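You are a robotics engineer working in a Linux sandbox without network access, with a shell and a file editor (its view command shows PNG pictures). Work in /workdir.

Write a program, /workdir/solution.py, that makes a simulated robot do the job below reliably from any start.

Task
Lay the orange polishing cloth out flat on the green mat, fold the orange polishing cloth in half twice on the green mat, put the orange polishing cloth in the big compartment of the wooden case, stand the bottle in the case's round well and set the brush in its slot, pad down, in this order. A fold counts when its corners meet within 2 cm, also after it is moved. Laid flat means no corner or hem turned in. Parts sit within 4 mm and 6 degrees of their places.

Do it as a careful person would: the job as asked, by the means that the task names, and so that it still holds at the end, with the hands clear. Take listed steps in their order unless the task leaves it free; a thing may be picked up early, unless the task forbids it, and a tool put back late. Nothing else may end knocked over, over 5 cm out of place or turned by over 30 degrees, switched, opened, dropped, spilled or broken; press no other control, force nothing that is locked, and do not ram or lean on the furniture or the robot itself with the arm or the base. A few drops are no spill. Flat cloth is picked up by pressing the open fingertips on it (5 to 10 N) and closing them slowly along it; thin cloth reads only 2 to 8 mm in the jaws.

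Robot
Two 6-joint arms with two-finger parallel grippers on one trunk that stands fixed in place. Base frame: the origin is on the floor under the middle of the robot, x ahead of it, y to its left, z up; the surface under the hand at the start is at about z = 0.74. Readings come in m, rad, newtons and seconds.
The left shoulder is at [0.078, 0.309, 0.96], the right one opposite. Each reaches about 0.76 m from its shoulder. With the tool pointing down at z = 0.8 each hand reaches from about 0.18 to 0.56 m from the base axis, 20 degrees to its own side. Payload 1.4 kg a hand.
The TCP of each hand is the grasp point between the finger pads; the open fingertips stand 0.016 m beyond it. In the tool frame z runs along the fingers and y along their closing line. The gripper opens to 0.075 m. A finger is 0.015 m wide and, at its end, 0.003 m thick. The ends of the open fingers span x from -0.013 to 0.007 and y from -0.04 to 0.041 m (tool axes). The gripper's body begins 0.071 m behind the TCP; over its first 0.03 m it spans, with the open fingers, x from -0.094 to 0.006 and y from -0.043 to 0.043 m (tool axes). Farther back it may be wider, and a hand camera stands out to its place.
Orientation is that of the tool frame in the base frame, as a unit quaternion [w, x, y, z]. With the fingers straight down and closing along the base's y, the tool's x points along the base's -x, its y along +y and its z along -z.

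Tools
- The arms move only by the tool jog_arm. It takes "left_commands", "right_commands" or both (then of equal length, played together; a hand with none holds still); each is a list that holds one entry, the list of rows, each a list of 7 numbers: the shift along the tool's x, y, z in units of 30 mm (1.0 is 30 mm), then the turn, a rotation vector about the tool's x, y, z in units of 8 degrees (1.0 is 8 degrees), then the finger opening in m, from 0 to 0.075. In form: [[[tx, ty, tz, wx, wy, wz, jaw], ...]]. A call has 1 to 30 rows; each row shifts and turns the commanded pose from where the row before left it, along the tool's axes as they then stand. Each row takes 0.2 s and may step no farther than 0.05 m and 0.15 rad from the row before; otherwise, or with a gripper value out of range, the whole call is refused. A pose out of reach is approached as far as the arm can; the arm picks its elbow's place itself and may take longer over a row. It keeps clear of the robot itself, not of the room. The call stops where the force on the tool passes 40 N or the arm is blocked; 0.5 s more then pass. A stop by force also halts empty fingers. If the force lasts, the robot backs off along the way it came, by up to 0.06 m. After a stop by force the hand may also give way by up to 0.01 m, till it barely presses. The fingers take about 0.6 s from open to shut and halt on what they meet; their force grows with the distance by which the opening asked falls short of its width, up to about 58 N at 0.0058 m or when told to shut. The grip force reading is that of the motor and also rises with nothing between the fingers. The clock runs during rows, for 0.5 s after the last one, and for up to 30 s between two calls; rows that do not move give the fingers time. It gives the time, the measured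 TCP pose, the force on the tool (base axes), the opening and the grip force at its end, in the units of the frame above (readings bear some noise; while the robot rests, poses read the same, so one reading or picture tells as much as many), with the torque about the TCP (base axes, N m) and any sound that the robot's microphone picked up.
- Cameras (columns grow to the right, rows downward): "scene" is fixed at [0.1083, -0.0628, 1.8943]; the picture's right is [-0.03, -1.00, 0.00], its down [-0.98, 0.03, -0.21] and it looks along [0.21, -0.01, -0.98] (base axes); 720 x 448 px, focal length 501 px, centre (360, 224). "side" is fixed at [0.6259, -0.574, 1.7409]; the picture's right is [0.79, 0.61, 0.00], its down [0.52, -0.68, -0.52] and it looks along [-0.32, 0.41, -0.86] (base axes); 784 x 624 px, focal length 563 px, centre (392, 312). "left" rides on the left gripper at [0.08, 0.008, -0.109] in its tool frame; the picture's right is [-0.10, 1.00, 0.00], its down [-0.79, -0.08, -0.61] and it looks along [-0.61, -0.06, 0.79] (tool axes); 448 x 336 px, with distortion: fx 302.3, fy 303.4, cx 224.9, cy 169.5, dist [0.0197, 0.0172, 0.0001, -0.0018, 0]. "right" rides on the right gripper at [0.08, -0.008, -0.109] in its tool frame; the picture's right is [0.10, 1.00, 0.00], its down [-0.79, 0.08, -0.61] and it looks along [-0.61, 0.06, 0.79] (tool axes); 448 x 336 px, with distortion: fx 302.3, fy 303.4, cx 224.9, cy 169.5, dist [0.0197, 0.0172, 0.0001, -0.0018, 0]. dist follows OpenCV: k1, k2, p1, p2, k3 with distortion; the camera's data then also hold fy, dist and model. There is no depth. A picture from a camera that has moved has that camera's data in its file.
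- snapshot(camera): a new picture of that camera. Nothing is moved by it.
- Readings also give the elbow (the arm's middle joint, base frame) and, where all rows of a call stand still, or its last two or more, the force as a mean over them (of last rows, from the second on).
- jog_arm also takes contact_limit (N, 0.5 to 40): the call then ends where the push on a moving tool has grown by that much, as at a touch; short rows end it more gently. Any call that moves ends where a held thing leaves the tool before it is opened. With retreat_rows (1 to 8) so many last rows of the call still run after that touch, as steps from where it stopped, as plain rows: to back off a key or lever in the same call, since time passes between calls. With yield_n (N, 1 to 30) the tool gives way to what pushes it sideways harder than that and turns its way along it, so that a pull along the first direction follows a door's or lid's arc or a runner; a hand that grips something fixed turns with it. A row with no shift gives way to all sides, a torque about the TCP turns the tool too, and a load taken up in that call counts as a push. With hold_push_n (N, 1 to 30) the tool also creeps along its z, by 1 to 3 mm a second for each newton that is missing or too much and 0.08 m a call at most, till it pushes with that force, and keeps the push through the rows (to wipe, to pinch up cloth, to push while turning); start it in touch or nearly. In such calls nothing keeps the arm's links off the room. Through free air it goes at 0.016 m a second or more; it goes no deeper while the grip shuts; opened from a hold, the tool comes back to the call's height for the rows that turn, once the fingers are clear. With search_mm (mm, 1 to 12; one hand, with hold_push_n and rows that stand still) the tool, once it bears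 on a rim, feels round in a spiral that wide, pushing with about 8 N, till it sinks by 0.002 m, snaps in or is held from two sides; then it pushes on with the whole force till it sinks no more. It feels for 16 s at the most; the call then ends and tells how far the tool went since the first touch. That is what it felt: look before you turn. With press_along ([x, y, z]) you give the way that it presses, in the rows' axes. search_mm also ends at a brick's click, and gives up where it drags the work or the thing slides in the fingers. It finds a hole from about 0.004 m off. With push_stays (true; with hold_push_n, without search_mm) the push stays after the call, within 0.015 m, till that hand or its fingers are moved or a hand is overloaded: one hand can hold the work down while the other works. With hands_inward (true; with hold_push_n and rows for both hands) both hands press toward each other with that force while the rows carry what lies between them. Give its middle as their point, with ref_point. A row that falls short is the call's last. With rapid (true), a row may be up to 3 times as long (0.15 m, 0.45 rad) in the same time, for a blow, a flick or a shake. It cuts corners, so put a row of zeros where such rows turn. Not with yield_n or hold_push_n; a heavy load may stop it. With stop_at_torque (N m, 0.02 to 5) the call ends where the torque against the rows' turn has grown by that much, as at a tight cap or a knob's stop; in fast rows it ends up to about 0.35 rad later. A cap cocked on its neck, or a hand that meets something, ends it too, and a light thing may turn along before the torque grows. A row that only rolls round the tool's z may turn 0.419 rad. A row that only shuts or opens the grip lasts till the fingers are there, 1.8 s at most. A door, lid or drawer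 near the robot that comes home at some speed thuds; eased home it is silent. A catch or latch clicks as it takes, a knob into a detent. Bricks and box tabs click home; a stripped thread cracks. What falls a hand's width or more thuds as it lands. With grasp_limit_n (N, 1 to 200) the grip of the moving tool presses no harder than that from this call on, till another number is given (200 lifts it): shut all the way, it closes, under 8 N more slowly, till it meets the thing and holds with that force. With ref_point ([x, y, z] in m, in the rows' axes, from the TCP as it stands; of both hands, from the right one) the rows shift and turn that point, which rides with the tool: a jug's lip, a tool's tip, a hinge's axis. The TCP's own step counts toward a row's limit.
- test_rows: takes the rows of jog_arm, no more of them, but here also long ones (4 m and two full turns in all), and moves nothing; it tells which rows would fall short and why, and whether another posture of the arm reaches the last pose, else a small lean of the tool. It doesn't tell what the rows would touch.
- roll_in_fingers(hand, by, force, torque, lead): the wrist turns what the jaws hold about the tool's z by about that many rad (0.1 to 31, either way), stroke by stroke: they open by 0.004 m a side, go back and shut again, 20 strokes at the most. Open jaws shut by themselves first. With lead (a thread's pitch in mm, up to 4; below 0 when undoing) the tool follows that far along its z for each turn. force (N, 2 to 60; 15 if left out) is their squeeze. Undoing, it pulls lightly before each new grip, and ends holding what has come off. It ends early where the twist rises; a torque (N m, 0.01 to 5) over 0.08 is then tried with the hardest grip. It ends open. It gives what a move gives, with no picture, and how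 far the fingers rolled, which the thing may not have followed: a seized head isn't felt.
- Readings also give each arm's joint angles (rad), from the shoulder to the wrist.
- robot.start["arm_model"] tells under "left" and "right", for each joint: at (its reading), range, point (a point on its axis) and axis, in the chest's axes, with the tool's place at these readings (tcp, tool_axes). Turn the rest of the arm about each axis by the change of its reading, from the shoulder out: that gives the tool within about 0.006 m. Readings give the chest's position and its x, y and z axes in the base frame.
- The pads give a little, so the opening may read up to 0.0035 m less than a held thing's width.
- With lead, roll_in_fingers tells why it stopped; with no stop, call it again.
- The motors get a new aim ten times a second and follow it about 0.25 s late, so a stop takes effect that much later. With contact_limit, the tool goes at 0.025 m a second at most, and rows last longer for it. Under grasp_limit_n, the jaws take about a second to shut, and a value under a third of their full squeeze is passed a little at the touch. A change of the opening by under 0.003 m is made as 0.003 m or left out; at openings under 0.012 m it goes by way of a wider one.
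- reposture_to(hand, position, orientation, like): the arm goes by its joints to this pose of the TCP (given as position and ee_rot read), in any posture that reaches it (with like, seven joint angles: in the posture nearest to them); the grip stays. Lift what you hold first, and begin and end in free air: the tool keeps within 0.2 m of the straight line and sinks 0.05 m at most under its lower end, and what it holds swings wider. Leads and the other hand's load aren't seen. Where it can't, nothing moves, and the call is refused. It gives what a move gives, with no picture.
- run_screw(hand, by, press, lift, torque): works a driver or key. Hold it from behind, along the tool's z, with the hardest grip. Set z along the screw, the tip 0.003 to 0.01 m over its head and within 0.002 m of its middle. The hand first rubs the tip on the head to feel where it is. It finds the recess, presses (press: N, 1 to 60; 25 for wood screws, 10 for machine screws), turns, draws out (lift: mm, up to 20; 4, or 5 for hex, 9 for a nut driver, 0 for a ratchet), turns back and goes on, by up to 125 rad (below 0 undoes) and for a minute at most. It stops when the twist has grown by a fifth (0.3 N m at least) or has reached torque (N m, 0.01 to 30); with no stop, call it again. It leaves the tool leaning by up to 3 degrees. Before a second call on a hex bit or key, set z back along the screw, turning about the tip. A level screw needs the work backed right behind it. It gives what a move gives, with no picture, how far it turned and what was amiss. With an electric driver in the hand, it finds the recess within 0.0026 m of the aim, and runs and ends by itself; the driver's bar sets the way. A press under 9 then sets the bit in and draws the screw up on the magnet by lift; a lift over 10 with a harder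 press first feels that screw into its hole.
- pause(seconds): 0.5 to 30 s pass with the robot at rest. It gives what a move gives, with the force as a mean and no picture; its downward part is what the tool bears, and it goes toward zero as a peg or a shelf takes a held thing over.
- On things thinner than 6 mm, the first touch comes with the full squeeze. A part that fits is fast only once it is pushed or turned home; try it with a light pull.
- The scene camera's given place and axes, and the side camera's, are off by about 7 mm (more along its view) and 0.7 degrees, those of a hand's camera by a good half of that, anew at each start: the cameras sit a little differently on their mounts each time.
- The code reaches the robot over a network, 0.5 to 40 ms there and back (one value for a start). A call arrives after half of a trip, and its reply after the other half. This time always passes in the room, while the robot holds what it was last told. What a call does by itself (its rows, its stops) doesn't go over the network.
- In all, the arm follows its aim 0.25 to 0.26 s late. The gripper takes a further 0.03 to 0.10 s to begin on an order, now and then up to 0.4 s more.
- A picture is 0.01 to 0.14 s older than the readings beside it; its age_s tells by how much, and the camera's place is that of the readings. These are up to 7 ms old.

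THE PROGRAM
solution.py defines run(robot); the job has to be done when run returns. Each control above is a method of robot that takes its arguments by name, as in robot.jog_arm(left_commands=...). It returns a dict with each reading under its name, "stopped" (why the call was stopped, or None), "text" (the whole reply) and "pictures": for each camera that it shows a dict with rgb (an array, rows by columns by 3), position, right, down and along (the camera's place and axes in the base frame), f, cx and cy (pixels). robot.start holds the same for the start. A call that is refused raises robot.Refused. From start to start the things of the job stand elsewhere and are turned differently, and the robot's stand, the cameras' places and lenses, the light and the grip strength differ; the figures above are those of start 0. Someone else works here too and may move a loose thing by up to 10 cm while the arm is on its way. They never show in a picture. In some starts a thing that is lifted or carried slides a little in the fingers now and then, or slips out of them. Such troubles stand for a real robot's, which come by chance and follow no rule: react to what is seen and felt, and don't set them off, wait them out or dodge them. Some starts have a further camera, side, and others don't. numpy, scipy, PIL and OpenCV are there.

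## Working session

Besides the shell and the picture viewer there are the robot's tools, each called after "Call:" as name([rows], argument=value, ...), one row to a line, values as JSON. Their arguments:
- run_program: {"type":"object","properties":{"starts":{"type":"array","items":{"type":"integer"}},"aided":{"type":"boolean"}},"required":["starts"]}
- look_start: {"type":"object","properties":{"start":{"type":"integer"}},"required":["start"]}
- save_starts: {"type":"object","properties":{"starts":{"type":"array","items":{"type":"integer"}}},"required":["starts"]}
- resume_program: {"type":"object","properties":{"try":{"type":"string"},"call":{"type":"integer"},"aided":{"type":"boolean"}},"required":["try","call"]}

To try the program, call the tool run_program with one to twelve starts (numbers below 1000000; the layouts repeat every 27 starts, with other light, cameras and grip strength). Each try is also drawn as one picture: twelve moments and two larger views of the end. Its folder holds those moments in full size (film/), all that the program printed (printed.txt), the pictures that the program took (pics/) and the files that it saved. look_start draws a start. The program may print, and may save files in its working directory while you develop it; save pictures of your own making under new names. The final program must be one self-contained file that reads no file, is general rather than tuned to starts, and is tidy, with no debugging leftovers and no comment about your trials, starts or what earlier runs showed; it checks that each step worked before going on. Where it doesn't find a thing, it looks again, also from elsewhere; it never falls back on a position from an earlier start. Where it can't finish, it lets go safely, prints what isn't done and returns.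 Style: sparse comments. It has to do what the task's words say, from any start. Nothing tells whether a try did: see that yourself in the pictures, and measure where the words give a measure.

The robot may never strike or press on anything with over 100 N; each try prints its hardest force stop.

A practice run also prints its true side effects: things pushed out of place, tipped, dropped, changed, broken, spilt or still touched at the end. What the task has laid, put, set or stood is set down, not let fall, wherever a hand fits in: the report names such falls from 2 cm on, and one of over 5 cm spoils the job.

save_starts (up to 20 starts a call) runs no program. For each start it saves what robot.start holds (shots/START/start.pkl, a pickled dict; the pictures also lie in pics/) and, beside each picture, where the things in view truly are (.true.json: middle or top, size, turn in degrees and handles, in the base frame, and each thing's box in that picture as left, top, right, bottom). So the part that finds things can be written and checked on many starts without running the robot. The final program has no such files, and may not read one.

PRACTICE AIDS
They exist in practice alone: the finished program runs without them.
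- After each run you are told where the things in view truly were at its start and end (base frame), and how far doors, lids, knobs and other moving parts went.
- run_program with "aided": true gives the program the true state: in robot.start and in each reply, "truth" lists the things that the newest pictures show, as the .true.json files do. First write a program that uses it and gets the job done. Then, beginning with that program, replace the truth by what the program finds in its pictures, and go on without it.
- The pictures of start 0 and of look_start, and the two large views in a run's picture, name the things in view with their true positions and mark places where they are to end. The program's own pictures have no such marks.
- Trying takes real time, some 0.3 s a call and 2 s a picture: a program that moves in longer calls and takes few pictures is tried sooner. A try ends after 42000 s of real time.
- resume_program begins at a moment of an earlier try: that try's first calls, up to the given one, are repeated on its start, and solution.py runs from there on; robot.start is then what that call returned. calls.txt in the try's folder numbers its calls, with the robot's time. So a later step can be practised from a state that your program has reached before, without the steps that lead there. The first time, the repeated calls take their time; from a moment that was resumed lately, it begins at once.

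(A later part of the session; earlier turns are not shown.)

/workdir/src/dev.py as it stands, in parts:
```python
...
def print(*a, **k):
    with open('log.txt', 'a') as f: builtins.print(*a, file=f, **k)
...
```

Call:
run_program(starts=[2,10,12,14,27,28,30,34,35,44,40,42], aided=true)

```text
start 2: the program ran to its end; ended at 292 s after 186 calls; force stops 0; side effects: none; picture: runs/198_start2/film.png
truly, at the start (base frame, m): orange polishing cloth middle [0.508, -0.236, 0.757], its own corners [[0.471, -0.146, 0.741], [0.516, -0.216, 0.741], [0.597, -0.288, 0.741], [0.5, -0.174, 0.776]], 23% lying open; green mat top [0.525, -0.005, 0.74], turned -90.0 degrees; big compartment of the wooden case top [0.485, 0.348, 0.75], turned -90.0 degrees; cleaner bottle middle [0.54, 0.547, 0.789], turned 124.0 degrees; record brush middle [0.449, 0.482, 0.76], turned -81.0 degrees; cleaning job tray middle [0.485, 0.36, 0.747], turned -90.0 degrees; wooden case middle [0.485, 0.318, 0.758], turned -90.0 degrees
truly, at the end (base frame, m): orange polishing cloth middle [0.602, -0.018, 0.756], its own corners [[0.553, -0.108, 0.754], [0.577, -0.092, 0.759], [0.596, 0.072, 0.744], [0.605, 0.114, 0.741]], 23% lying open; green mat top [0.525, -0.005, 0.74], turned -90.0 degrees; big compartment of the wooden case top [0.485, 0.348, 0.75], turned -90.0 degrees; cleaner bottle middle [0.54, 0.547, 0.789], turned 124.0 degrees; record brush middle [0.449, 0.482, 0.76], turned -81.0 degrees; wooden case middle [0.485, 0.318, 0.758], turned -90.0 degrees; cleaning job tray middle [0.485, 0.36, 0.747], turned -90.0 degrees
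truly, parts that move: channel one fader slides from 0 (shut) to 70 (open) mm: 0 at the start, 0 to 0 on the way, 0 at the end; channel two fader slides from 0 (shut) to 70 (open) mm: 8 at the start, 8 to 8 on the way, 8 at the end; channel three fader slides from 0 (shut) to 70 (open) mm: 4 at the start, 4 to 4 on the way, 4 at the end; channel four fader slides from 0 (shut) to 70 (open) mm: 0 at the start, 0 to 0 on the way, 0 at the end; channel five fader slides from 0 (shut) to 70 (open) mm: 8 at the start, 8 to 8 on the way, 8 at the end; channel six fader slides from 0 (shut) to 70 (open) mm: 4 at the start, 4 to 4 on the way, 4 at the end

start 10: the program ran to its end; ended at 293 s after 177 calls; force stops 0; side effects: care cloth is still touched; picture: runs/198_start10/film.png
truly, at the start (base frame, m): orange polishing cloth middle [0.471, -0.449, 0.757], its own corners [[0.434, -0.355, 0.741], [0.466, -0.429, 0.741], [0.555, -0.503, 0.741], [0.5, -0.4, 0.745]], 27% lying open; green mat top [0.475, -0.105, 0.74], turned -90.0 degrees; big compartment of the wooden case top [0.435, 0.248, 0.75], turned -90.0 degrees; cleaner bottle middle [0.495, 0.382, 0.794], turned -75.0 degrees; record brush middle [0.399, 0.382, 0.76], turned -81.0 degrees; cleaning job tray middle [0.435, 0.26, 0.747], turned -90.0 degrees; wooden case middle [0.435, 0.218, 0.758], turned -90.0 degrees
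truly, at the end (base frame, m): orange polishing cloth middle [0.495, -0.085, 0.912], its own corners [[0.489, -0.171, 0.765], [0.462, -0.165, 0.951], [0.464, 0.028, 0.961], [0.501, -0.122, 0.953]], 17% lying open; green mat top [0.475, -0.105, 0.74], turned -90.0 degrees; big compartment of the wooden case top [0.435, 0.248, 0.75], turned -90.0 degrees; cleaner bottle middle [0.495, 0.382, 0.794], turned -75.0 degrees; record brush middle [0.399, 0.382, 0.76], turned -81.0 degrees; wooden case middle [0.435, 0.218, 0.758], turned -90.0 degrees; cleaning job tray middle [0.435, 0.26, 0.747], turned -90.0 degrees
truly, parts that move: channel one fader slides from 0 (shut) to 70 (open) mm: 0 at the start, 0 to 0 on the way, 0 at the end; channel two fader slides from 0 (shut) to 70 (open) mm: 8 at the start, 8 to 8 on the way, 8 at the end; channel three fader slides from 0 (shut) to 70 (open) mm: 4 at the start, 4 to 4 on the way, 4 at the end

start 12: the program ran to its end; ended at 291 s after 175 calls; force stops 0; side effects: care cloth is still touched; picture: runs/198_start12/film.png
truly, at the start (base frame, m): orange polishing cloth middle [0.416, -0.271, 0.757], its own corners [[0.419, -0.165, 0.741], [0.415, -0.247, 0.741], [0.467, -0.361, 0.741], [0.456, -0.253, 0.741]], 25% lying open; green mat top [0.475, -0.005, 0.74], turned -90.0 degrees; big compartment of the wooden case top [0.435, 0.348, 0.75], turned -90.0 degrees; cleaner bottle middle [0.472, 0.583, 0.789], turned -25.0 degrees; record brush middle [0.399, 0.482, 0.76], turned -81.0 degrees; cleaning job tray middle [0.435, 0.36, 0.747], turned -90.0 degrees; wooden case middle [0.435, 0.318, 0.758], turned -90.0 degrees
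truly, at the end (base frame, m): orange polishing cloth middle [0.531, 0.0, 0.749], its own corners [[0.533, 0.153, 0.741], [0.438, 0.027, 0.753], [0.518, -0.146, 0.741], [0.467, -0.046, 0.742]], 45% lying open; green mat top [0.475, -0.005, 0.74], turned -90.0 degrees; big compartment of the wooden case top [0.435, 0.348, 0.75], turned -90.0 degrees; cleaner bottle middle [0.472, 0.583, 0.789], turned -25.0 degrees; record brush middle [0.399, 0.482, 0.76], turned -81.0 degrees; wooden case middle [0.435, 0.318, 0.758], turned -90.0 degrees; cleaning job tray middle [0.435, 0.36, 0.747], turned -90.0 degrees
truly, parts that move: channel one fader slides from 0 (shut) to 70 (open) mm: 0 at the start, 0 to 0 on the way, 0 at the end; channel two fader slides from 0 (shut) to 70 (open) mm: 8 at the start, 8 to 8 on the way, 8 at the end; channel three fader slides from 0 (shut) to 70 (open) mm: 4 at the start, 4 to 4 on the way, 4 at the end; channel four fader slides from 0 (shut) to 70 (open) mm: 0 at the start, 0 to 0 on the way, 0 at the end; channel five fader slides from 0 (shut) to 70 (open) mm: 8 at the start, 8 to 8 on the way, 8 at the end; channel six fader slides from 0 (shut) to 70 (open) mm: 4 at the start, 4 to 4 on the way, 4 at the end; effect fader slides from 0 (shut) to 70 (open) mm: 0 at the start, 0 to 0 on the way, 0 at the end

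start 14: the program ran to its end; ended at 292 s after 191 calls; force stops 0; side effects: none; picture: runs/198_start14/film.png
truly, at the start (base frame, m): orange polishing cloth middle [0.465, -0.309, 0.757], its own corners [[0.476, -0.193, 0.741], [0.47, -0.289, 0.741], [0.515, -0.383, 0.744], [0.474, -0.254, 0.773]], 24% lying open; green mat top [0.525, -0.055, 0.74], turned -90.0 degrees; big compartment of the wooden case top [0.485, 0.298, 0.75], turned -90.0 degrees; cleaner bottle middle [0.523, 0.543, 0.789], turned -73.0 degrees; record brush middle [0.449, 0.432, 0.76], turned -81.0 degrees; cleaning job tray middle [0.485, 0.31, 0.747], turned -90.0 degrees; wooden case middle [0.485, 0.268, 0.758], turned -90.0 degrees
truly, at the end (base frame, m): orange polishing cloth middle [0.515, -0.021, 0.741], its own corners [[0.645, 0.106, 0.743], [0.644, -0.145, 0.741], [0.389, -0.149, 0.741], [0.387, 0.106, 0.741]], 99% lying open; green mat top [0.525, -0.055, 0.74], turned -90.0 degrees; big compartment of the wooden case top [0.485, 0.298, 0.75], turned -90.0 degrees; cleaner bottle middle [0.523, 0.543, 0.789], turned -73.0 degrees; record brush middle [0.449, 0.432, 0.76], turned -81.0 degrees; wooden case middle [0.485, 0.268, 0.758], turned -90.0 degrees; cleaning job tray middle [0.485, 0.31, 0.747], turned -90.0 degrees
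truly, parts that move: channel one fader slides from 0 (shut) to 70 (open) mm: 0 at the start, 0 to 0 on the way, 0 at the end; channel two fader slides from 0 (shut) to 70 (open) mm: 8 at the start, 8 to 8 on the way, 8 at the end; channel three fader slides from 0 (shut) to 70 (open) mm: 4 at the start, 4 to 4 on the way, 4 at the end; channel four fader slides from 0 (shut) to 70 (open) mm: 0 at the start, 0 to 0 on the way, 0 at the end; channel five fader slides from 0 (shut) to 70 (open) mm: 8 at the start, 8 to 8 on the way, 8 at the end; channel six fader slides from 0 (shut) to 70 (open) mm: 4 at the start, 4 to 4 on the way, 4 at the end; effect fader slides from 0 (shut) to 70 (open) mm: 0 at the start, 0 to 0 on the way, 0 at the end

start 27: the program ran to its end; ended at 311 s after 194 calls; force stops 0; side effects: none; picture: runs/198_start27/film.png
truly, at the start (base frame, m): orange polishing cloth middle [0.447, -0.444, 0.756], its own corners [[0.411, -0.342, 0.741], [0.452, -0.416, 0.741], [0.53, -0.51, 0.741], [0.487, -0.414, 0.741]], 26% lying open; green mat top [0.475, -0.155, 0.74], turned -90.0 degrees; big compartment of the wooden case top [0.435, 0.198, 0.75], turned -90.0 degrees; cleaner bottle middle [0.5, 0.435, 0.789], turned -43.0 degrees; record brush middle [0.399, 0.332, 0.76], turned -81.0 degrees; cleaning job tray middle [0.435, 0.21, 0.747], turned -90.0 degrees; wooden case middle [0.435, 0.168, 0.758], turned -90.0 degrees
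truly, at the end (base frame, m): orange polishing cloth middle [0.407, -0.091, 0.75], its own corners [[0.429, -0.165, 0.748], [0.42, -0.161, 0.741], [0.472, -0.118, 0.741], [0.315, -0.163, 0.741]], 32% lying open; green mat top [0.475, -0.155, 0.74], turned -90.0 degrees; big compartment of the wooden case top [0.435, 0.198, 0.75], turned -90.0 degrees; cleaner bottle middle [0.5, 0.435, 0.789], turned -43.0 degrees; record brush middle [0.399, 0.332, 0.76], turned -81.0 degrees; cleaning job tray middle [0.435, 0.21, 0.747], turned -90.0 degrees; wooden case middle [0.435, 0.168, 0.758], turned -90.0 degrees; channel one fader middle [0.434, -0.797, 0.789], slid to 0.0 (shut 0.0, open 0.07)
truly, parts that move: channel one fader slides from 0 (shut) to 70 (open) mm: 0 at the start, 0 to 0 on the way, 0 at the end; channel two fader slides from 0 (shut) to 70 (open) mm: 8 at the start, 8 to 8 on the way, 8 at the end; channel three fader slides from 0 (shut) to 70 (open) mm: 4 at the start, 4 to 4 on the way, 4 at the end; channel four fader slides from 0 (shut) to 70 (open) mm: 0 at the start, 0 to 0 on the way, 0 at the end

start 28: the program ran to its end; ended at 283 s after 176 calls; force stops 0; side effects: none; picture: runs/198_start28/film.png
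truly, at the start (base frame, m): orange polishing cloth middle [0.497, -0.466, 0.757], its own corners [[0.425, -0.378, 0.741], [0.483, -0.442, 0.741], [0.597, -0.46, 0.741], [0.466, -0.53, 0.741]], 27% lying open; green mat top [0.525, -0.155, 0.74], turned -90.0 degrees; big compartment of the wooden case top [0.485, 0.198, 0.75], turned -90.0 degrees; cleaner bottle middle [0.554, 0.421, 0.789], turned 162.0 degrees; record brush middle [0.449, 0.332, 0.76], turned -81.0 degrees; cleaning job tray middle [0.485, 0.21, 0.747], turned -90.0 degrees; wooden case middle [0.485, 0.168, 0.758], turned -90.0 degrees
truly, at the end (base frame, m): orange polishing cloth middle [0.457, -0.092, 0.748], its own corners [[0.503, -0.169, 0.741], [0.394, -0.192, 0.741], [0.487, -0.126, 0.741], [0.478, -0.161, 0.741]], 38% lying open; green mat top [0.525, -0.155, 0.74], turned -90.0 degrees; big compartment of the wooden case top [0.485, 0.198, 0.75], turned -90.0 degrees; cleaner bottle middle [0.554, 0.421, 0.789], turned 162.0 degrees; record brush middle [0.449, 0.332, 0.76], turned -81.0 degrees; cleaning job tray middle [0.485, 0.21, 0.747], turned -90.0 degrees; wooden case middle [0.485, 0.168, 0.758], turned -90.0 degrees
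truly, parts that move: channel one fader slides from 0 (shut) to 70 (open) mm: 0 at the start, 0 to 0 on the way, 0 at the end; channel two fader slides from 0 (shut) to 70 (open) mm: 8 at the start, 8 to 8 on the way, 8 at the end; channel three fader slides from 0 (shut) to 70 (open) mm: 4 at the start, 4 to 4 on the way, 4 at the end; channel four fader slides from 0 (shut) to 70 (open) mm: 0 at the start, 0 to 0 on the way, 0 at the end; channel five fader slides from 0 (shut) to 70 (open) mm: 8 at the start, 8 to 8 on the way, 8 at the end

start 30: the program ran to its end; ended at 291 s after 179 calls; force stops 0; side effects: care cloth is still touched; picture: runs/198_start30/film.png
truly, at the start (base frame, m): orange polishing cloth middle [0.541, -0.464, 0.759], its own corners [[0.508, -0.372, 0.741], [0.549, -0.44, 0.741], [0.622, -0.532, 0.741], [0.56, -0.426, 0.76]], 24% lying open; green mat top [0.525, -0.155, 0.74], turned -90.0 degrees; big compartment of the wooden case top [0.485, 0.198, 0.75], turned -90.0 degrees; cleaner bottle middle [0.576, 0.42, 0.789], turned 148.0 degrees; record brush middle [0.449, 0.332, 0.76], turned -81.0 degrees; cleaning job tray middle [0.485, 0.21, 0.747], turned -90.0 degrees; wooden case middle [0.485, 0.168, 0.758], turned -90.0 degrees
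truly, at the end (base frame, m): orange polishing cloth middle [0.56, -0.125, 0.747], its own corners [[0.5, -0.266, 0.741], [0.464, -0.013, 0.741], [0.571, -0.009, 0.741], [0.616, -0.217, 0.741]], 59% lying open; green mat top [0.525, -0.155, 0.74], turned -90.0 degrees; big compartment of the wooden case top [0.485, 0.198, 0.75], turned -90.0 degrees; cleaner bottle middle [0.576, 0.42, 0.789], turned 148.0 degrees; record brush middle [0.449, 0.332, 0.76], turned -81.0 degrees; wooden case middle [0.485, 0.168, 0.758], turned -90.0 degrees; cleaning job tray middle [0.485, 0.21, 0.747], turned -90.0 degrees
truly, parts that move: channel one fader slides from 0 (shut) to 70 (open) mm: 0 at the start, 0 to 0 on the way, 0 at the end; channel two fader slides from 0 (shut) to 70 (open) mm: 8 at the start, 8 to 8 on the way, 8 at the end; channel three fader slides from 0 (shut) to 70 (open) mm: 4 at the start, 4 to 4 on the way, 4 at the end; channel four fader slides from 0 (shut) to 70 (open) mm: 0 at the start, 0 to 0 on the way, 0 at the end; channel five fader slides from 0 (shut) to 70 (open) mm: 8 at the start, 8 to 8 on the way, 8 at the end; channel six fader slides from 0 (shut) to 70 (open) mm: 4 at the start, 4 to 4 on the way, 4 at the end

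start 34: the program ran to its end; ended at 293 s after 181 calls; force stops 0; side effects: care cloth is still touched; picture: runs/198_start34/film.png
truly, at the start (base frame, m): orange polishing cloth middle [0.47, -0.497, 0.753], its own corners [[0.458, -0.385, 0.741], [0.485, -0.473, 0.741], [0.568, -0.554, 0.741], [0.371, -0.53, 0.741]], 36% lying open; green mat top [0.525, -0.155, 0.74], turned -90.0 degrees; big compartment of the wooden case top [0.485, 0.198, 0.75], turned -90.0 degrees; cleaner bottle middle [0.528, 0.438, 0.789], turned 37.0 degrees; record brush middle [0.449, 0.332, 0.76], turned -81.0 degrees; cleaning job tray middle [0.485, 0.21, 0.747], turned -90.0 degrees; wooden case middle [0.485, 0.168, 0.758], turned -90.0 degrees
truly, at the end (base frame, m): orange polishing cloth middle [0.425, -0.196, 0.981], its own corners [[0.429, -0.182, 0.809], [0.469, -0.218, 0.975], [0.443, -0.158, 1.094], [0.414, -0.237, 0.942]], 10% lying open; green mat top [0.525, -0.155, 0.74], turned -90.0 degrees; big compartment of the wooden case top [0.485, 0.198, 0.75], turned -90.0 degrees; cleaner bottle middle [0.528, 0.438, 0.789], turned 37.0 degrees; record brush middle [0.449, 0.332, 0.76], turned -81.0 degrees
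truly, parts that move: channel one fader slides from 0 (shut) to 70 (open) mm: 0 at the start, 0 to 0 on the way, 0 at the end; channel two fader slides from 0 (shut) to 70 (open) mm: 8 at the start, 8 to 8 on the way, 8 at the end; channel three fader slides from 0 (shut) to 70 (open) mm: 4 at the start, 4 to 4 on the way, 4 at the end; channel four fader slides from 0 (shut) to 70 (open) mm: 0 at the start, 0 to 0 on the way, 0 at the end; channel five fader slides from 0 (shut) to 70 (open) mm: 8 at the start, 8 to 8 on the way, 8 at the end; channel six fader slides from 0 (shut) to 70 (open) mm: 4 at the start, 4 to 4 on the way, 4 at the end; effect fader slides from 0 (shut) to 70 (open) mm: 0 at the start, 0 to 0 on the way, 0 at the end; rack amplifier power switch turns from -13 (shut) to 13 (open) degrees: -13 at the start, -13 to -13 on the way, -13 at the end

start 35: the program ran to its end; ended at 292 s after 188 calls; force stops 0; side effects: care cloth is still touched; picture: runs/198_start35/film.png
truly, at the start (base frame, m): orange polishing cloth middle [0.462, -0.385, 0.754], its own corners [[0.44, -0.281, 0.741], [0.469, -0.356, 0.741], [0.56, -0.476, 0.741], [0.374, -0.395, 0.741]], 35% lying open; green mat top [0.425, -0.055, 0.74], turned -90.0 degrees; big compartment of the wooden case top [0.385, 0.298, 0.75], turned -90.0 degrees; cleaner bottle middle [0.453, 0.543, 0.789], turned -13.0 degrees; record brush middle [0.349, 0.432, 0.76], turned -81.0 degrees; cleaning job tray middle [0.385, 0.31, 0.747], turned -90.0 degrees; wooden case middle [0.385, 0.268, 0.758], turned -90.0 degrees
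truly, at the end (base frame, m): orange polishing cloth middle [0.491, -0.041, 0.752], its own corners [[0.548, -0.02, 0.748], [0.429, 0.014, 0.747], [0.489, -0.152, 0.741], [0.431, -0.118, 0.741]], 35% lying open; green mat top [0.425, -0.055, 0.74], turned -90.0 degrees; big compartment of the wooden case top [0.385, 0.298, 0.75], turned -90.0 degrees; cleaner bottle middle [0.453, 0.543, 0.789], turned -13.0 degrees; record brush middle [0.349, 0.432, 0.76], turned -81.0 degrees; wooden case middle [0.385, 0.268, 0.758], turned -90.0 degrees; cleaning job tray middle [0.385, 0.31, 0.747], turned -90.0 degrees
truly, parts that move: channel one fader slides from 0 (shut) to 70 (open) mm: 0 at the start, 0 to 0 on the way, 0 at the end; channel two fader slides from 0 (shut) to 70 (open) mm: 8 at the start, 8 to 8 on the way, 8 at the end; channel three fader slides from 0 (shut) to 70 (open) mm: 4 at the start, 4 to 4 on the way, 4 at the end; channel four fader slides from 0 (shut) to 70 (open) mm: 0 at the start, 0 to 0 on the way, 0 at the end; channel five fader slides from 0 (shut) to 70 (open) mm: 8 at the start, 8 to 8 on the way, 8 at the end; channel six fader slides from 0 (shut) to 70 (open) mm: 4 at the start, 4 to 4 on the way, 4 at the end

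start 44: the program ran to its end; ended at 291 s after 180 calls; force stops 0; side effects: care cloth is still touched; picture: runs/198_start44/film.png
truly, at the start (base frame, m): orange polishing cloth middle [0.538, -0.404, 0.756], its own corners [[0.508, -0.298, 0.741], [0.546, -0.376, 0.741], [0.597, -0.468, 0.741], [0.564, -0.379, 0.741]], 28% lying open; green mat top [0.525, -0.055, 0.74], turned -90.0 degrees; big compartment of the wooden case top [0.485, 0.298, 0.75], turned -90.0 degrees; cleaner bottle middle [0.47, 0.549, 0.789], turned 42.0 degrees; record brush middle [0.449, 0.432, 0.76], turned -81.0 degrees; cleaning job tray middle [0.485, 0.31, 0.747], turned -90.0 degrees; wooden case middle [0.485, 0.268, 0.758], turned -90.0 degrees
truly, at the end (base frame, m): orange polishing cloth middle [0.528, -0.009, 0.918], its own corners [[0.555, -0.018, 0.843], [0.528, -0.152, 0.975], [0.541, -0.024, 0.801], [0.555, 0.11, 0.938]], 26% lying open; green mat top [0.525, -0.055, 0.74], turned -90.0 degrees; big compartment of the wooden case top [0.485, 0.298, 0.75], turned -90.0 degrees; cleaner bottle middle [0.47, 0.549, 0.789], turned 42.0 degrees; record brush middle [0.449, 0.432, 0.76], turned -81.0 degrees; wooden case middle [0.485, 0.268, 0.758], turned -90.0 degrees; cleaning job tray middle [0.485, 0.31, 0.747], turned -90.0 degrees
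truly, parts that move: channel one fader slides from 0 (shut) to 70 (open) mm: 0 at the start, 0 to 0 on the way, 0 at the end; channel two fader slides from 0 (shut) to 70 (open) mm: 8 at the start, 8 to 8 on the way, 8 at the end; channel three fader slides from 0 (shut) to 70 (open) mm: 4 at the start, 4 to 4 on the way, 4 at the end; channel four fader slides from 0 (shut) to 70 (open) mm: 0 at the start, 0 to 0 on the way, 0 at the end

start 40: the program ran to its end; ended at 290 s after 194 calls; force stops 0; side effects: care cloth is still touched; picture: runs/198_start40/film.png
truly, at the start (base frame, m): orange polishing cloth middle [0.448, -0.372, 0.758], its own corners [[0.405, -0.262, 0.741], [0.452, -0.32, 0.741], [0.543, -0.42, 0.741], [0.399, -0.419, 0.741]], 26% lying open; green mat top [0.475, -0.105, 0.74], turned -90.0 degrees; big compartment of the wooden case top [0.435, 0.248, 0.75], turned -90.0 degrees; cleaner bottle middle [0.532, 0.465, 0.789], turned -112.0 degrees; record brush middle [0.399, 0.382, 0.76], turned -81.0 degrees; cleaning job tray middle [0.435, 0.26, 0.747], turned -90.0 degrees; wooden case middle [0.435, 0.218, 0.758], turned -90.0 degrees
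truly, at the end (base frame, m): orange polishing cloth middle [0.573, -0.066, 0.748], its own corners [[0.519, 0.093, 0.761], [0.569, -0.079, 0.741], [0.586, -0.231, 0.756], [0.625, -0.116, 0.742]], 25% lying open; green mat top [0.475, -0.105, 0.74], turned -90.0 degrees; big compartment of the wooden case top [0.435, 0.248, 0.75], turned -90.0 degrees; cleaner bottle middle [0.532, 0.465, 0.789], turned -112.0 degrees; record brush middle [0.399, 0.382, 0.76], turned -81.0 degrees; cleaning job tray middle [0.435, 0.26, 0.747], turned -90.0 degrees; wooden case middle [0.435, 0.218, 0.758], turned -90.0 degrees
truly, parts that move: channel one fader slides from 0 (shut) to 70 (open) mm: 0 at the start, 0 to 0 on the way, 0 at the end; channel two fader slides from 0 (shut) to 70 (open) mm: 8 at the start, 8 to 8 on the way, 8 at the end; channel three fader slides from 0 (shut) to 70 (open) mm: 4 at the start, 4 to 4 on the way, 4 at the end; channel four fader slides from 0 (shut) to 70 (open) mm: 0 at the start, 0 to 0 on the way, 0 at the end

start 42: the program ran to its end; ended at 295 s after 173 calls; force stops 0; side effects: care cloth is still touched; picture: runs/198_start42/film.png
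truly, at the start (base frame, m): orange polishing cloth middle [0.437, -0.38, 0.757], its own corners [[0.376, -0.292, 0.741], [0.431, -0.354, 0.741], [0.557, -0.431, 0.741], [0.37, -0.407, 0.741]], 30% lying open; green mat top [0.475, -0.055, 0.74], turned -90.0 degrees; big compartment of the wooden case top [0.435, 0.298, 0.75], turned -90.0 degrees; cleaner bottle middle [0.525, 0.545, 0.789], turned 158.0 degrees; record brush middle [0.399, 0.432, 0.76], turned -81.0 degrees; cleaning job tray middle [0.435, 0.31, 0.747], turned -90.0 degrees; wooden case middle [0.435, 0.268, 0.758], turned -90.0 degrees
truly, at the end (base frame, m): orange polishing cloth middle [0.558, -0.016, 0.753], its own corners [[0.57, -0.144, 0.756], [0.544, -0.1, 0.756], [0.559, 0.094, 0.796], [0.55, 0.086, 0.781]], 25% lying open; green mat top [0.475, -0.055, 0.74], turned -90.0 degrees; big compartment of the wooden case top [0.435, 0.298, 0.75], turned -90.0 degrees; cleaner bottle middle [0.525, 0.545, 0.789], turned 158.0 degrees; record brush middle [0.399, 0.432, 0.76], turned -81.0 degrees; wooden case middle [0.435, 0.268, 0.758], turned -90.0 degrees; cleaning job tray middle [0.435, 0.31, 0.747], turned -90.0 degrees
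truly, parts that move: channel one fader slides from 0 (shut) to 70 (open) mm: 0 at the start, 0 to 0 on the way, 0 at the end; channel two fader slides from 0 (shut) to 70 (open) mm: 8 at the start, 8 to 8 on the way, 8 at the end; channel three fader slides from 0 (shut) to 70 (open) mm: 4 at the start, 4 to 4 on the way, 4 at the end; channel four fader slides from 0 (shut) to 70 (open) mm: 0 at the start, 0 to 0 on the way, 0 at the end; rack amplifier power switch turns from -13 (shut) to 13 (open) degrees: -13 at the start, -13 to -13 on the way, -13 at the end
```

```bash
cd /workdir; cat > tools/f3.py <<'E'
import sys,re,glob
for d in sorted(glob.glob('/workdir/runs/'+sys.argv[1])):
    o=[]
    for l in open(d+'/log.txt'):
        l=l.strip()
        for pat,f in ((r'\[(\d+) (\d+)s\] flat','flat@{0},{1}s'),(r'\[(\d+) \d+s\] fold_once \[\d+, (\d+)','strip@{0} m{1}'),(r'.*shut2 tilt (\S+) (\S+) (\[.*\]) w (\d+)','\n     pinch {1}{2} w{3}'),(r'.*free2 +(\S+) (\S+)','SQ {0} {1}'),
            (r'\[(\d+) \d+s\] fold_twice \[\d+, \d+, (\d+).* top (\d+)','@{0} m{1} top{2}'),(r'.*wedged \S+ (w\d+)','{0}'),(r'bay (\S+) (\d+) (\[.*?\]) (.*)','BAY {0} m{1} {3}'),(r'setback \S+ (.{,28})','!{0}'),(r'EXC \S+ (.{,30})','EXC {0}'),(r'! stopped \d+ row \d+ (.{,30})','STOP {0}'),(r'Spreading the cloth anew: (.*)','ANEW({0})\n   ')):
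            m=re.match(pat,l)
            if m: o.append(f.format(*m.groups()).replace(', ',','))
    print(d.split('/')[-1],*o)
E
python3 tools/f3.py '198_*'
```

```text
198_start10 EXC dev limit [('main',2231),('s
198_start12 EXC dev limit [('main',2231),('s
198_start14 EXC dev limit [('main',2231),('s
198_start2 EXC dev limit [('main',2231),('s
198_start27 flat@128,206s strip@151 m7 
     pinch [105,105,122,132][-10,-13,-57,-49] w22 !the pinch did not take both  @171 m72 top18 
     pinch [125,124,123,144][-56,-60,-55,-46] w15 SQ 163/163 [[78,-83,7],[75,-74,0],[142,-81,0]] @194 m37 top36 EXC a move was cut short []
198_start28 flat@128,202s strip@153 m6 
     pinch [118,123,121,135][-40,-58,-62,-46] w17 SQ 114/114 [[92,-62,0],[81,-39,0],[112,-21,0]] @176 m46 top32 EXC a move was cut short []
198_start30 EXC dev limit [('main',2231),('s
198_start34 STOP (left hand): the arm was block EXC dev limit [('main',2231),('s
198_start35 STOP (left hand): the arm was block EXC dev limit [('main',2231),('s
198_start40 EXC dev limit [('main',2231),('s
198_start42 EXC dev limit [('main',2231),('s
198_start44 STOP (left hand): the held thing le EXC dev limit [('main',2231),('s
```

```bash
cd /workdir && python3 tools/rounds.py '198_*' && diff -r src src_bak_195 | head -150
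```

```text
198_start2 
     a.24@53
     R:c0~8/w36 t19@69 L:c2~1/w26 h15 fo@86 R:c1~10/w22 h19 ly131 h18 a.39@119
     R:c1~48/w11 t24@134 L:c3~2/w23 h24 fo@153 R:c0~15/w19 h17 ly23 h17 a.22@183
    
198_start10 
     a.27@53
     R:c0~8/w23 t25@69 L:c2~6/w30 h27 fo@89 R:c3~11/w30 R:c3~10/w27 R:c3~12/w27 h14 ly65 h14 a.30@135
     R:c0~1/w23 t26@150 L:c2~4/w38 h26 fo@170 R:c1~2/w23
198_start12 
     a.25@53
     R:c0~9/w30 t21@69 L:c2~1/w27 h19 fo@88 R:c1~1/w21 h21 ly132 h20 a.44@118
     R:c2~1/w21 t29@133 L:c0~8/w21 h29 fo@152 R:c1~62/w21 h23 ly120 h23
198_start14 
     a.22@53
     R:c2~55/w19 t24@68 L:c0~1/w22 h26 fo@88 R:c1~47/w19 h17 ly180 a1.03@122
     m4 m4 m4 FLIP L:c0~4/w22 R:c1~6/w22 h22 a.84@156
     rl L:c3~3/w22 R:c2~0/w22 h22 ly196 a1.06@190
     m5
198_start27 
     a.26@53
     R:c2~77/w28 t26@68 L:c0~1/w22 h27 fo@88 R:c1~1/w22 h20 ly205 a1.03@121
     m4 m3 FLAT@128,206s
198_start28 
     a.26@53
     R:c2~3/w22 t29@68 L:c0~1/w26 h29 fo@87 R:c3~1/w22 h21 ly198 a1.00@121
     m3 m2 FLAT@128,202s
198_start30 
     a.25@53
     R:c2~5/w26 t25@68 L:c0~0/w21 h26 fo@88 R:c1~56/w18 h22 ly143 h21 a.61@119
     rl L:c3~48/w21 R:c2~1/w18 h22 ly148 h21 a.52@150
     R:c3~104/w21 t24@165 L:c1~100/w18 h19
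198_start34 
     a.38@53
     R:c3~1/w16 t22@68 L:c1~14/w22 h17 fo@86 R:c2~31/w16 h17 ly60 h17 a.26@123
     R:c3~52/w22 t14@138 a.23@144
     t22@157 L:c2~8/w26 h25 fo@178
198_start35 
     a.36@53
     R:c3~1/w0 R:c3~1/w17 t24@77 L:c1~43/w26 h25 fo@97 R:c2~1/w23 h20 ly172 a.56@129
     R:c3~1/w20 t26@144 L:c1~83/w17 h25 fo@163 R:c2~53/w20 h18 ly124 h18
198_start40 
     a.23@53
     R:c2~2/w20 t31@68 L:c0~4/w22 h30 fo@86 R:c3~2/w37 R:c1~4/w22 h19 ly69 h19 a.29@124
     R:c1~53/w22 t20@139 L:c0~20/w23 h17 fo@157 R:c2~35/w18 h23 ly48 h27 a.19@188
    
198_start42 
     a.31@53
     R:c3~1/w21 t18@69 L:c2~1/w25 h14 fo@87 t24@94 R:c2~1/w23 h23 fo@113 L:c1~2/w23 h21 ly95 h21 a.30@143
     R:c0~0/w30 t22@159 L:c2~19/w23 h19
198_start44 
     a.27@53
     R:c3~25/w0 R:c3~31/w17 t26@76 L:c1~7/w8 h29 fo@98 R:c1~97/w22 h24 ly87 h29 a.18@131
     R:c1~0/w17 t27@146 L:c3~32/w17 h27 fo@166 t25@173 R:c1~4/w25
diff -r src/c_see.py src_bak_195/c_see.py
134,143d133
<     def chamfer(self, size):
<         """How far the bluntest corner falls short of where its hems would meet."""
<         centre, yaw, _ = self.misfit(size)
<         gaps = []
<         for key in product((-1, 1), repeat=2):
<             over = (self.ring - centre) @ rot([0, 0, yaw])[:2, :2] * key - np.array(size) / 2
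<             hems = [np.median(over[(over[:, k] > -0.04) & (np.abs(over[:, 1 - k] + 0.035) < 0.012), k]) for k in (0, 1)]
<             gaps.append((sum(hems) - over.sum(1).max()) / np.sqrt(2))
<         return max(gaps)
< 
diff -r src/d_spread.py src_bak_195/d_spread.py
150a151
>     gauge(rig, 'hung')  # DEV
152a154
>     gauge(rig, 'shaken')  # DEV
158a161
>     gauge(rig, 'lifted'); lags = []  # DEV
161a165,166
>         lags.append('%d-%d/%.0f' % (1e3 * span, 1e3 * (span - between(rig)), rig.right.force[1] - rig.left.force[1]))  # DEV
>     print('   taut', *lags)  # DEV
294c299
<             and (np.abs(rig.mat.local(shape.ring)) < MAT_HALF).all() and shape.chamfer(FLAT) < 0.007 + rig.curl)
---
>             and (np.abs(rig.mat.local(shape.ring)) < MAT_HALF).all())
314c319
<     tried, relays, trails, strokes, turned = [], 0, 0, 0, False
---
>     tried, relays, trails, strokes = [], 0, 0, 0
320c325
<                 relays, trails, strokes, turned = 0, trails + 1, 0, False
---
>                 relays, trails, strokes = 0, trails + 1, 0
342,344c347,349
<             if not turned and shape.misfit(FLAT, 0.02)[2] < 0.009:
<                 rig.curl, relays = min(rig.curl + 0.003, 0.012), 0
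<                 turned = relay(rig, shape, turn_over=True)
---
>             if hung and shape.misfit(FLAT, 0.02)[2] < 0.0065:
>                 rig.curl, relays = min(rig.curl + 0.0015, 0.012), 0
>                 relay(rig, shape, turn_over=True)
346,347c351
<                 turned = relays == 2
<                 relays += 1 if relay(rig, shape, turned) else 2
---
>                 relays += 1 if relay(rig, shape, hung and relays == 2) else 2
diff -r src/e_fold.py src_bak_195/e_fold.py
5c5
< FOUR_LAYERS = 0.0016
---
> FOUR_LAYERS = 0.002
8c8
< P2, T2 = 10, 0.45  # DEV
---
> G2, H2, T2 = 0.044, 0.007, 0.45  # DEV
16,17c16
<     cloth, bare = (view.sample(mask, shape.grid.points(height)) > 0.5
<                    for mask, height in zip(cloth_pixels(view), (0.01, 0.002)))
---
>     cloth, bare = (view.sample(mask, shape.grid.points(0.004)) > 0.5 for mask in cloth_pixels(view))
66,68c65,66
<         poses = {arm: [tipped(mat.point(x, y + arm.sign * gap / 2), height, tool(mat.yaw - arm.sign * np.pi / 2, TILT))
<                        for x, height in path] for arm in rig.arms}
<         must(rig.move(poses, **options) or not rig.left.holding)
---
>         must(rig.move({arm: [tipped(mat.point(x, y + arm.sign * gap / 2), height, tool(mat.yaw - arm.sign * np.pi / 2, TILT))
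>                              for x, height in path] for arm in rig.arms}, **options))
132a131,143
> def gather(rig, arm, centre, yaw, R):
>     """Pushes up a ridge across the strip from both its long sides, then shuts the jaws on it clear of the mat.
>     Under a pinch that pressed all the way, the layers would slide on each other."""
>     steps = [(0.014, 0, OPEN), (0.014, 0, OPEN), (0.006, 0, OPEN), *[(0, push, OPEN) for push in (0, 2, 4, 6)],
>              *[(0, 6, jaw) for jaw in np.linspace(OPEN, G2, 7)[1:]], (0, 6, G2),
>              *[(height, 0, G2) for height in (0.002, 0.008, 0.012)], (0.012, 0, OPEN)]
>     steps = [(0.045, 0.035, 0, OPEN), *[(s, *step) for s in (0.045, -0.05) for step in steps],
>              *[(0, H2, 0, jaw) for jaw in (OPEN, OPEN, *np.linspace(0.06, 0, 9), 0)]]
>     must(rig.send({arm: [(arm.pressing(tipped(centre + s * way(yaw), height, R), push), jaw)
>                          for s, height, push, jaw in steps]}))
>     return clasps(arm)
> 
> 
134c145
<     """The right hand pinches both layers of the strip at its middle and lays half on half."""
---
>     """The right hand gathers both layers of the strip at its middle and lays half on half."""
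141,143c152,155
<     must(hover(rig, places, GAP) and unmoved(rig.look(arm), shape), "the cloth has been moved")
<     good = pinch(rig, places, push=P2, ease=0.019) and arm.width < 0.005 and halved(rig, places)
<     shot(rig, arm, 'f'); checkpoint(rig); print('  [%d] shut2 tilt %.2f' % (rig.robot.n, np.arccos(-R[2, 2])), str(mm(np.linalg.norm(own(rig)[rig.order, :2] - centre, axis=1))).replace(' ', ''), mm((own(rig)[rig.order, :2] - centre) @ way(yaw)), 'w', mm(arm.width * 10))  # DEV
---
>     must(hover(rig, places, OPEN) and unmoved(rig.look(arm), shape), "the cloth has been moved")
>     gather(rig, arm, centre, yaw, R)
>     good = FOUR_LAYERS < arm.width < 0.005 and halved(rig, places)
>     shot(rig, arm, 'f'); checkpoint(rig); print('  [%d] shut2 g%d tilt %.2f' % (rig.robot.n, G2 * 1000, np.arccos(-R[2, 2])), str(mm(np.linalg.norm(own(rig)[rig.order, :2] - centre, axis=1))).replace(' ', ''), 'w', mm(arm.width * 10))  # DEV
145c157
<         iron(rig, places, push=4)
---
>         iron(rig, places, OPEN, push=4)
209c221
<     tow(rig, arm, tilt, stops((0.0, 0.034, LE3), (0.054, 0.024, LE3)))
---
>     tow(rig, arm, tilt, stops((0.0, 0.034, LE3), (0.047, 0.022, LE3)))
212c224
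<     lead(rig, arm, case.point(BAY), yaw, tilt, [(0.062, 0.033, -LE3), (0.072, 0.055, -LE3), (0.06, 0.1, -0.2)], speed=0.08)
---
>     lead(rig, arm, case.point(BAY), yaw, tilt, [(0.058, 0.03, -LE3), (0.068, 0.052, -LE3), (0.06, 0.1, -0.2)], speed=0.08)
diff -r src/exp85.py src_bak_195/exp85.py
4,9c4,9
<     rig = begin(robot); survey(rig); strip_order(rig)
<     trial(rig, 'V1', ((0.045, OPEN, 0.044), (-0.05, OPEN, 0.044)), 0.046)
<     trial(rig, 'V3', (), OPEN)
<     trial(rig, 'V4', ((0.045, OPEN, 0.044),), 0.058)
<     trial(rig, 'V5', (), 0.046)
<     trial(rig, 'V6', (), OPEN, s0=0.015)
---
>     rig = begin(robot)
>     shape = survey(rig); say(rig, 'flat')
>     shape = advance(rig, fold_once, shape, FLAT)
>     trial(rig, 'b1', ((0.045, 0.056), (-0.05, 0.056), (0, 0.066)), 0.06, 0.008)
>     trial(rig, 'b3', ((0.045, 0.044), (-0.05, 0.044)), 0.06, 0.012)
>     trial(rig, 'b4', ((0.045, 0.05), (-0.05, 0.05), (0.045, 0.06)), 0.06, 0.016)
Only in src: exp88.py
diff -r src/x_trial.py src_bak_195/x_trial.py
2,14c2
< def gath(rig, arm, centre, yaw, R, seeds, gap, ease, push=10, s0=0.0, line=None):
<     c0 = own(rig)[rig.order]; line = [] if line is None else line
<     def play(steps): must(rig.send({arm: [(arm.pressing(tipped(centre + s * way(yaw), h, R), f), jaw) for s, h, f, jaw in steps]}))
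<     def note():
<         shot(rig, arm, 'g'); d = (own(rig)[rig.order] - c0) @ rot([0, 0, yaw])
<         line.append(('%s%s' % (mm(d[:, 1]), mm(d[:, 0]))).replace(', ', ','))
<     def press(s, a, b, h): return [(s, h, 0, a), (s, h, 0, a), (s, 0.014, 0, a), (s, 0.006, 0, a), *[(s, 0, f, a) for f in np.linspace(0, push, 5)], *[(s, 0, push, j) for j in np.linspace(a, b, int((a - b) / 0.005) + 1)[1:]], (s, 0, push, b)]
<     steps = [((seeds[0][0] if seeds else s0), 0.04, 0, OPEN)]
<     for s, a, b in seeds: steps += press(s, a, b, 0.02) + [(s, 0, push / 2, b), *[(s, h, 0, b) for h in (0.002, 0.008, 0.02)]]
<     play(steps + press(s0, gap, ease, 0.025)); note()
<     play([(s0, 0, f, ease) for f in (push / 2, LIGHT, LIGHT, LIGHT)] + [(s0, 0, LIGHT, j) for j in (*np.linspace(ease, 0, 5)[1:], 0)]); note()
<     return clasps(arm)
< def trial(rig, name, seeds, gap, ease=0.019, tilt=0.45, push=10, s0=0.0, last=False):
---
> def trial(rig, name, seeds, gap, lift, tilt=0.45, push=6, last=False):
17a6
>     along = way(yaw + np.pi / 2)
19,27c8,24
<     line = ['T %-4s [%d] off%s' % (name, rig.robot.n, str(mm([(c0[1] - c0[0])[:2], (c0[2] - c0[3])[:2]])).replace(' ', ''))]
<     if mis > 0.02: raise Failed('messy')
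<     R = pinch_tool(rig, a, centre, yaw, 0.1, tilt, flips=[0]); places = {a: (centre + s0 * way(yaw), R)}
<     rig.swing({a: tipped(centre, 0.05, R)}, jaw=OPEN)
<     gath(rig, a, centre, yaw, R, seeds, gap, ease, push, s0, line)
<     rig.move({a: tipped(places[a][0], 0.035, R)}, speed=0.1, rest=1); shot(rig, a, 'f'); checkpoint(rig)
<     d = (own(rig)[rig.order, :2] - centre) @ rot([0, 0, yaw])[:2, :2]
```

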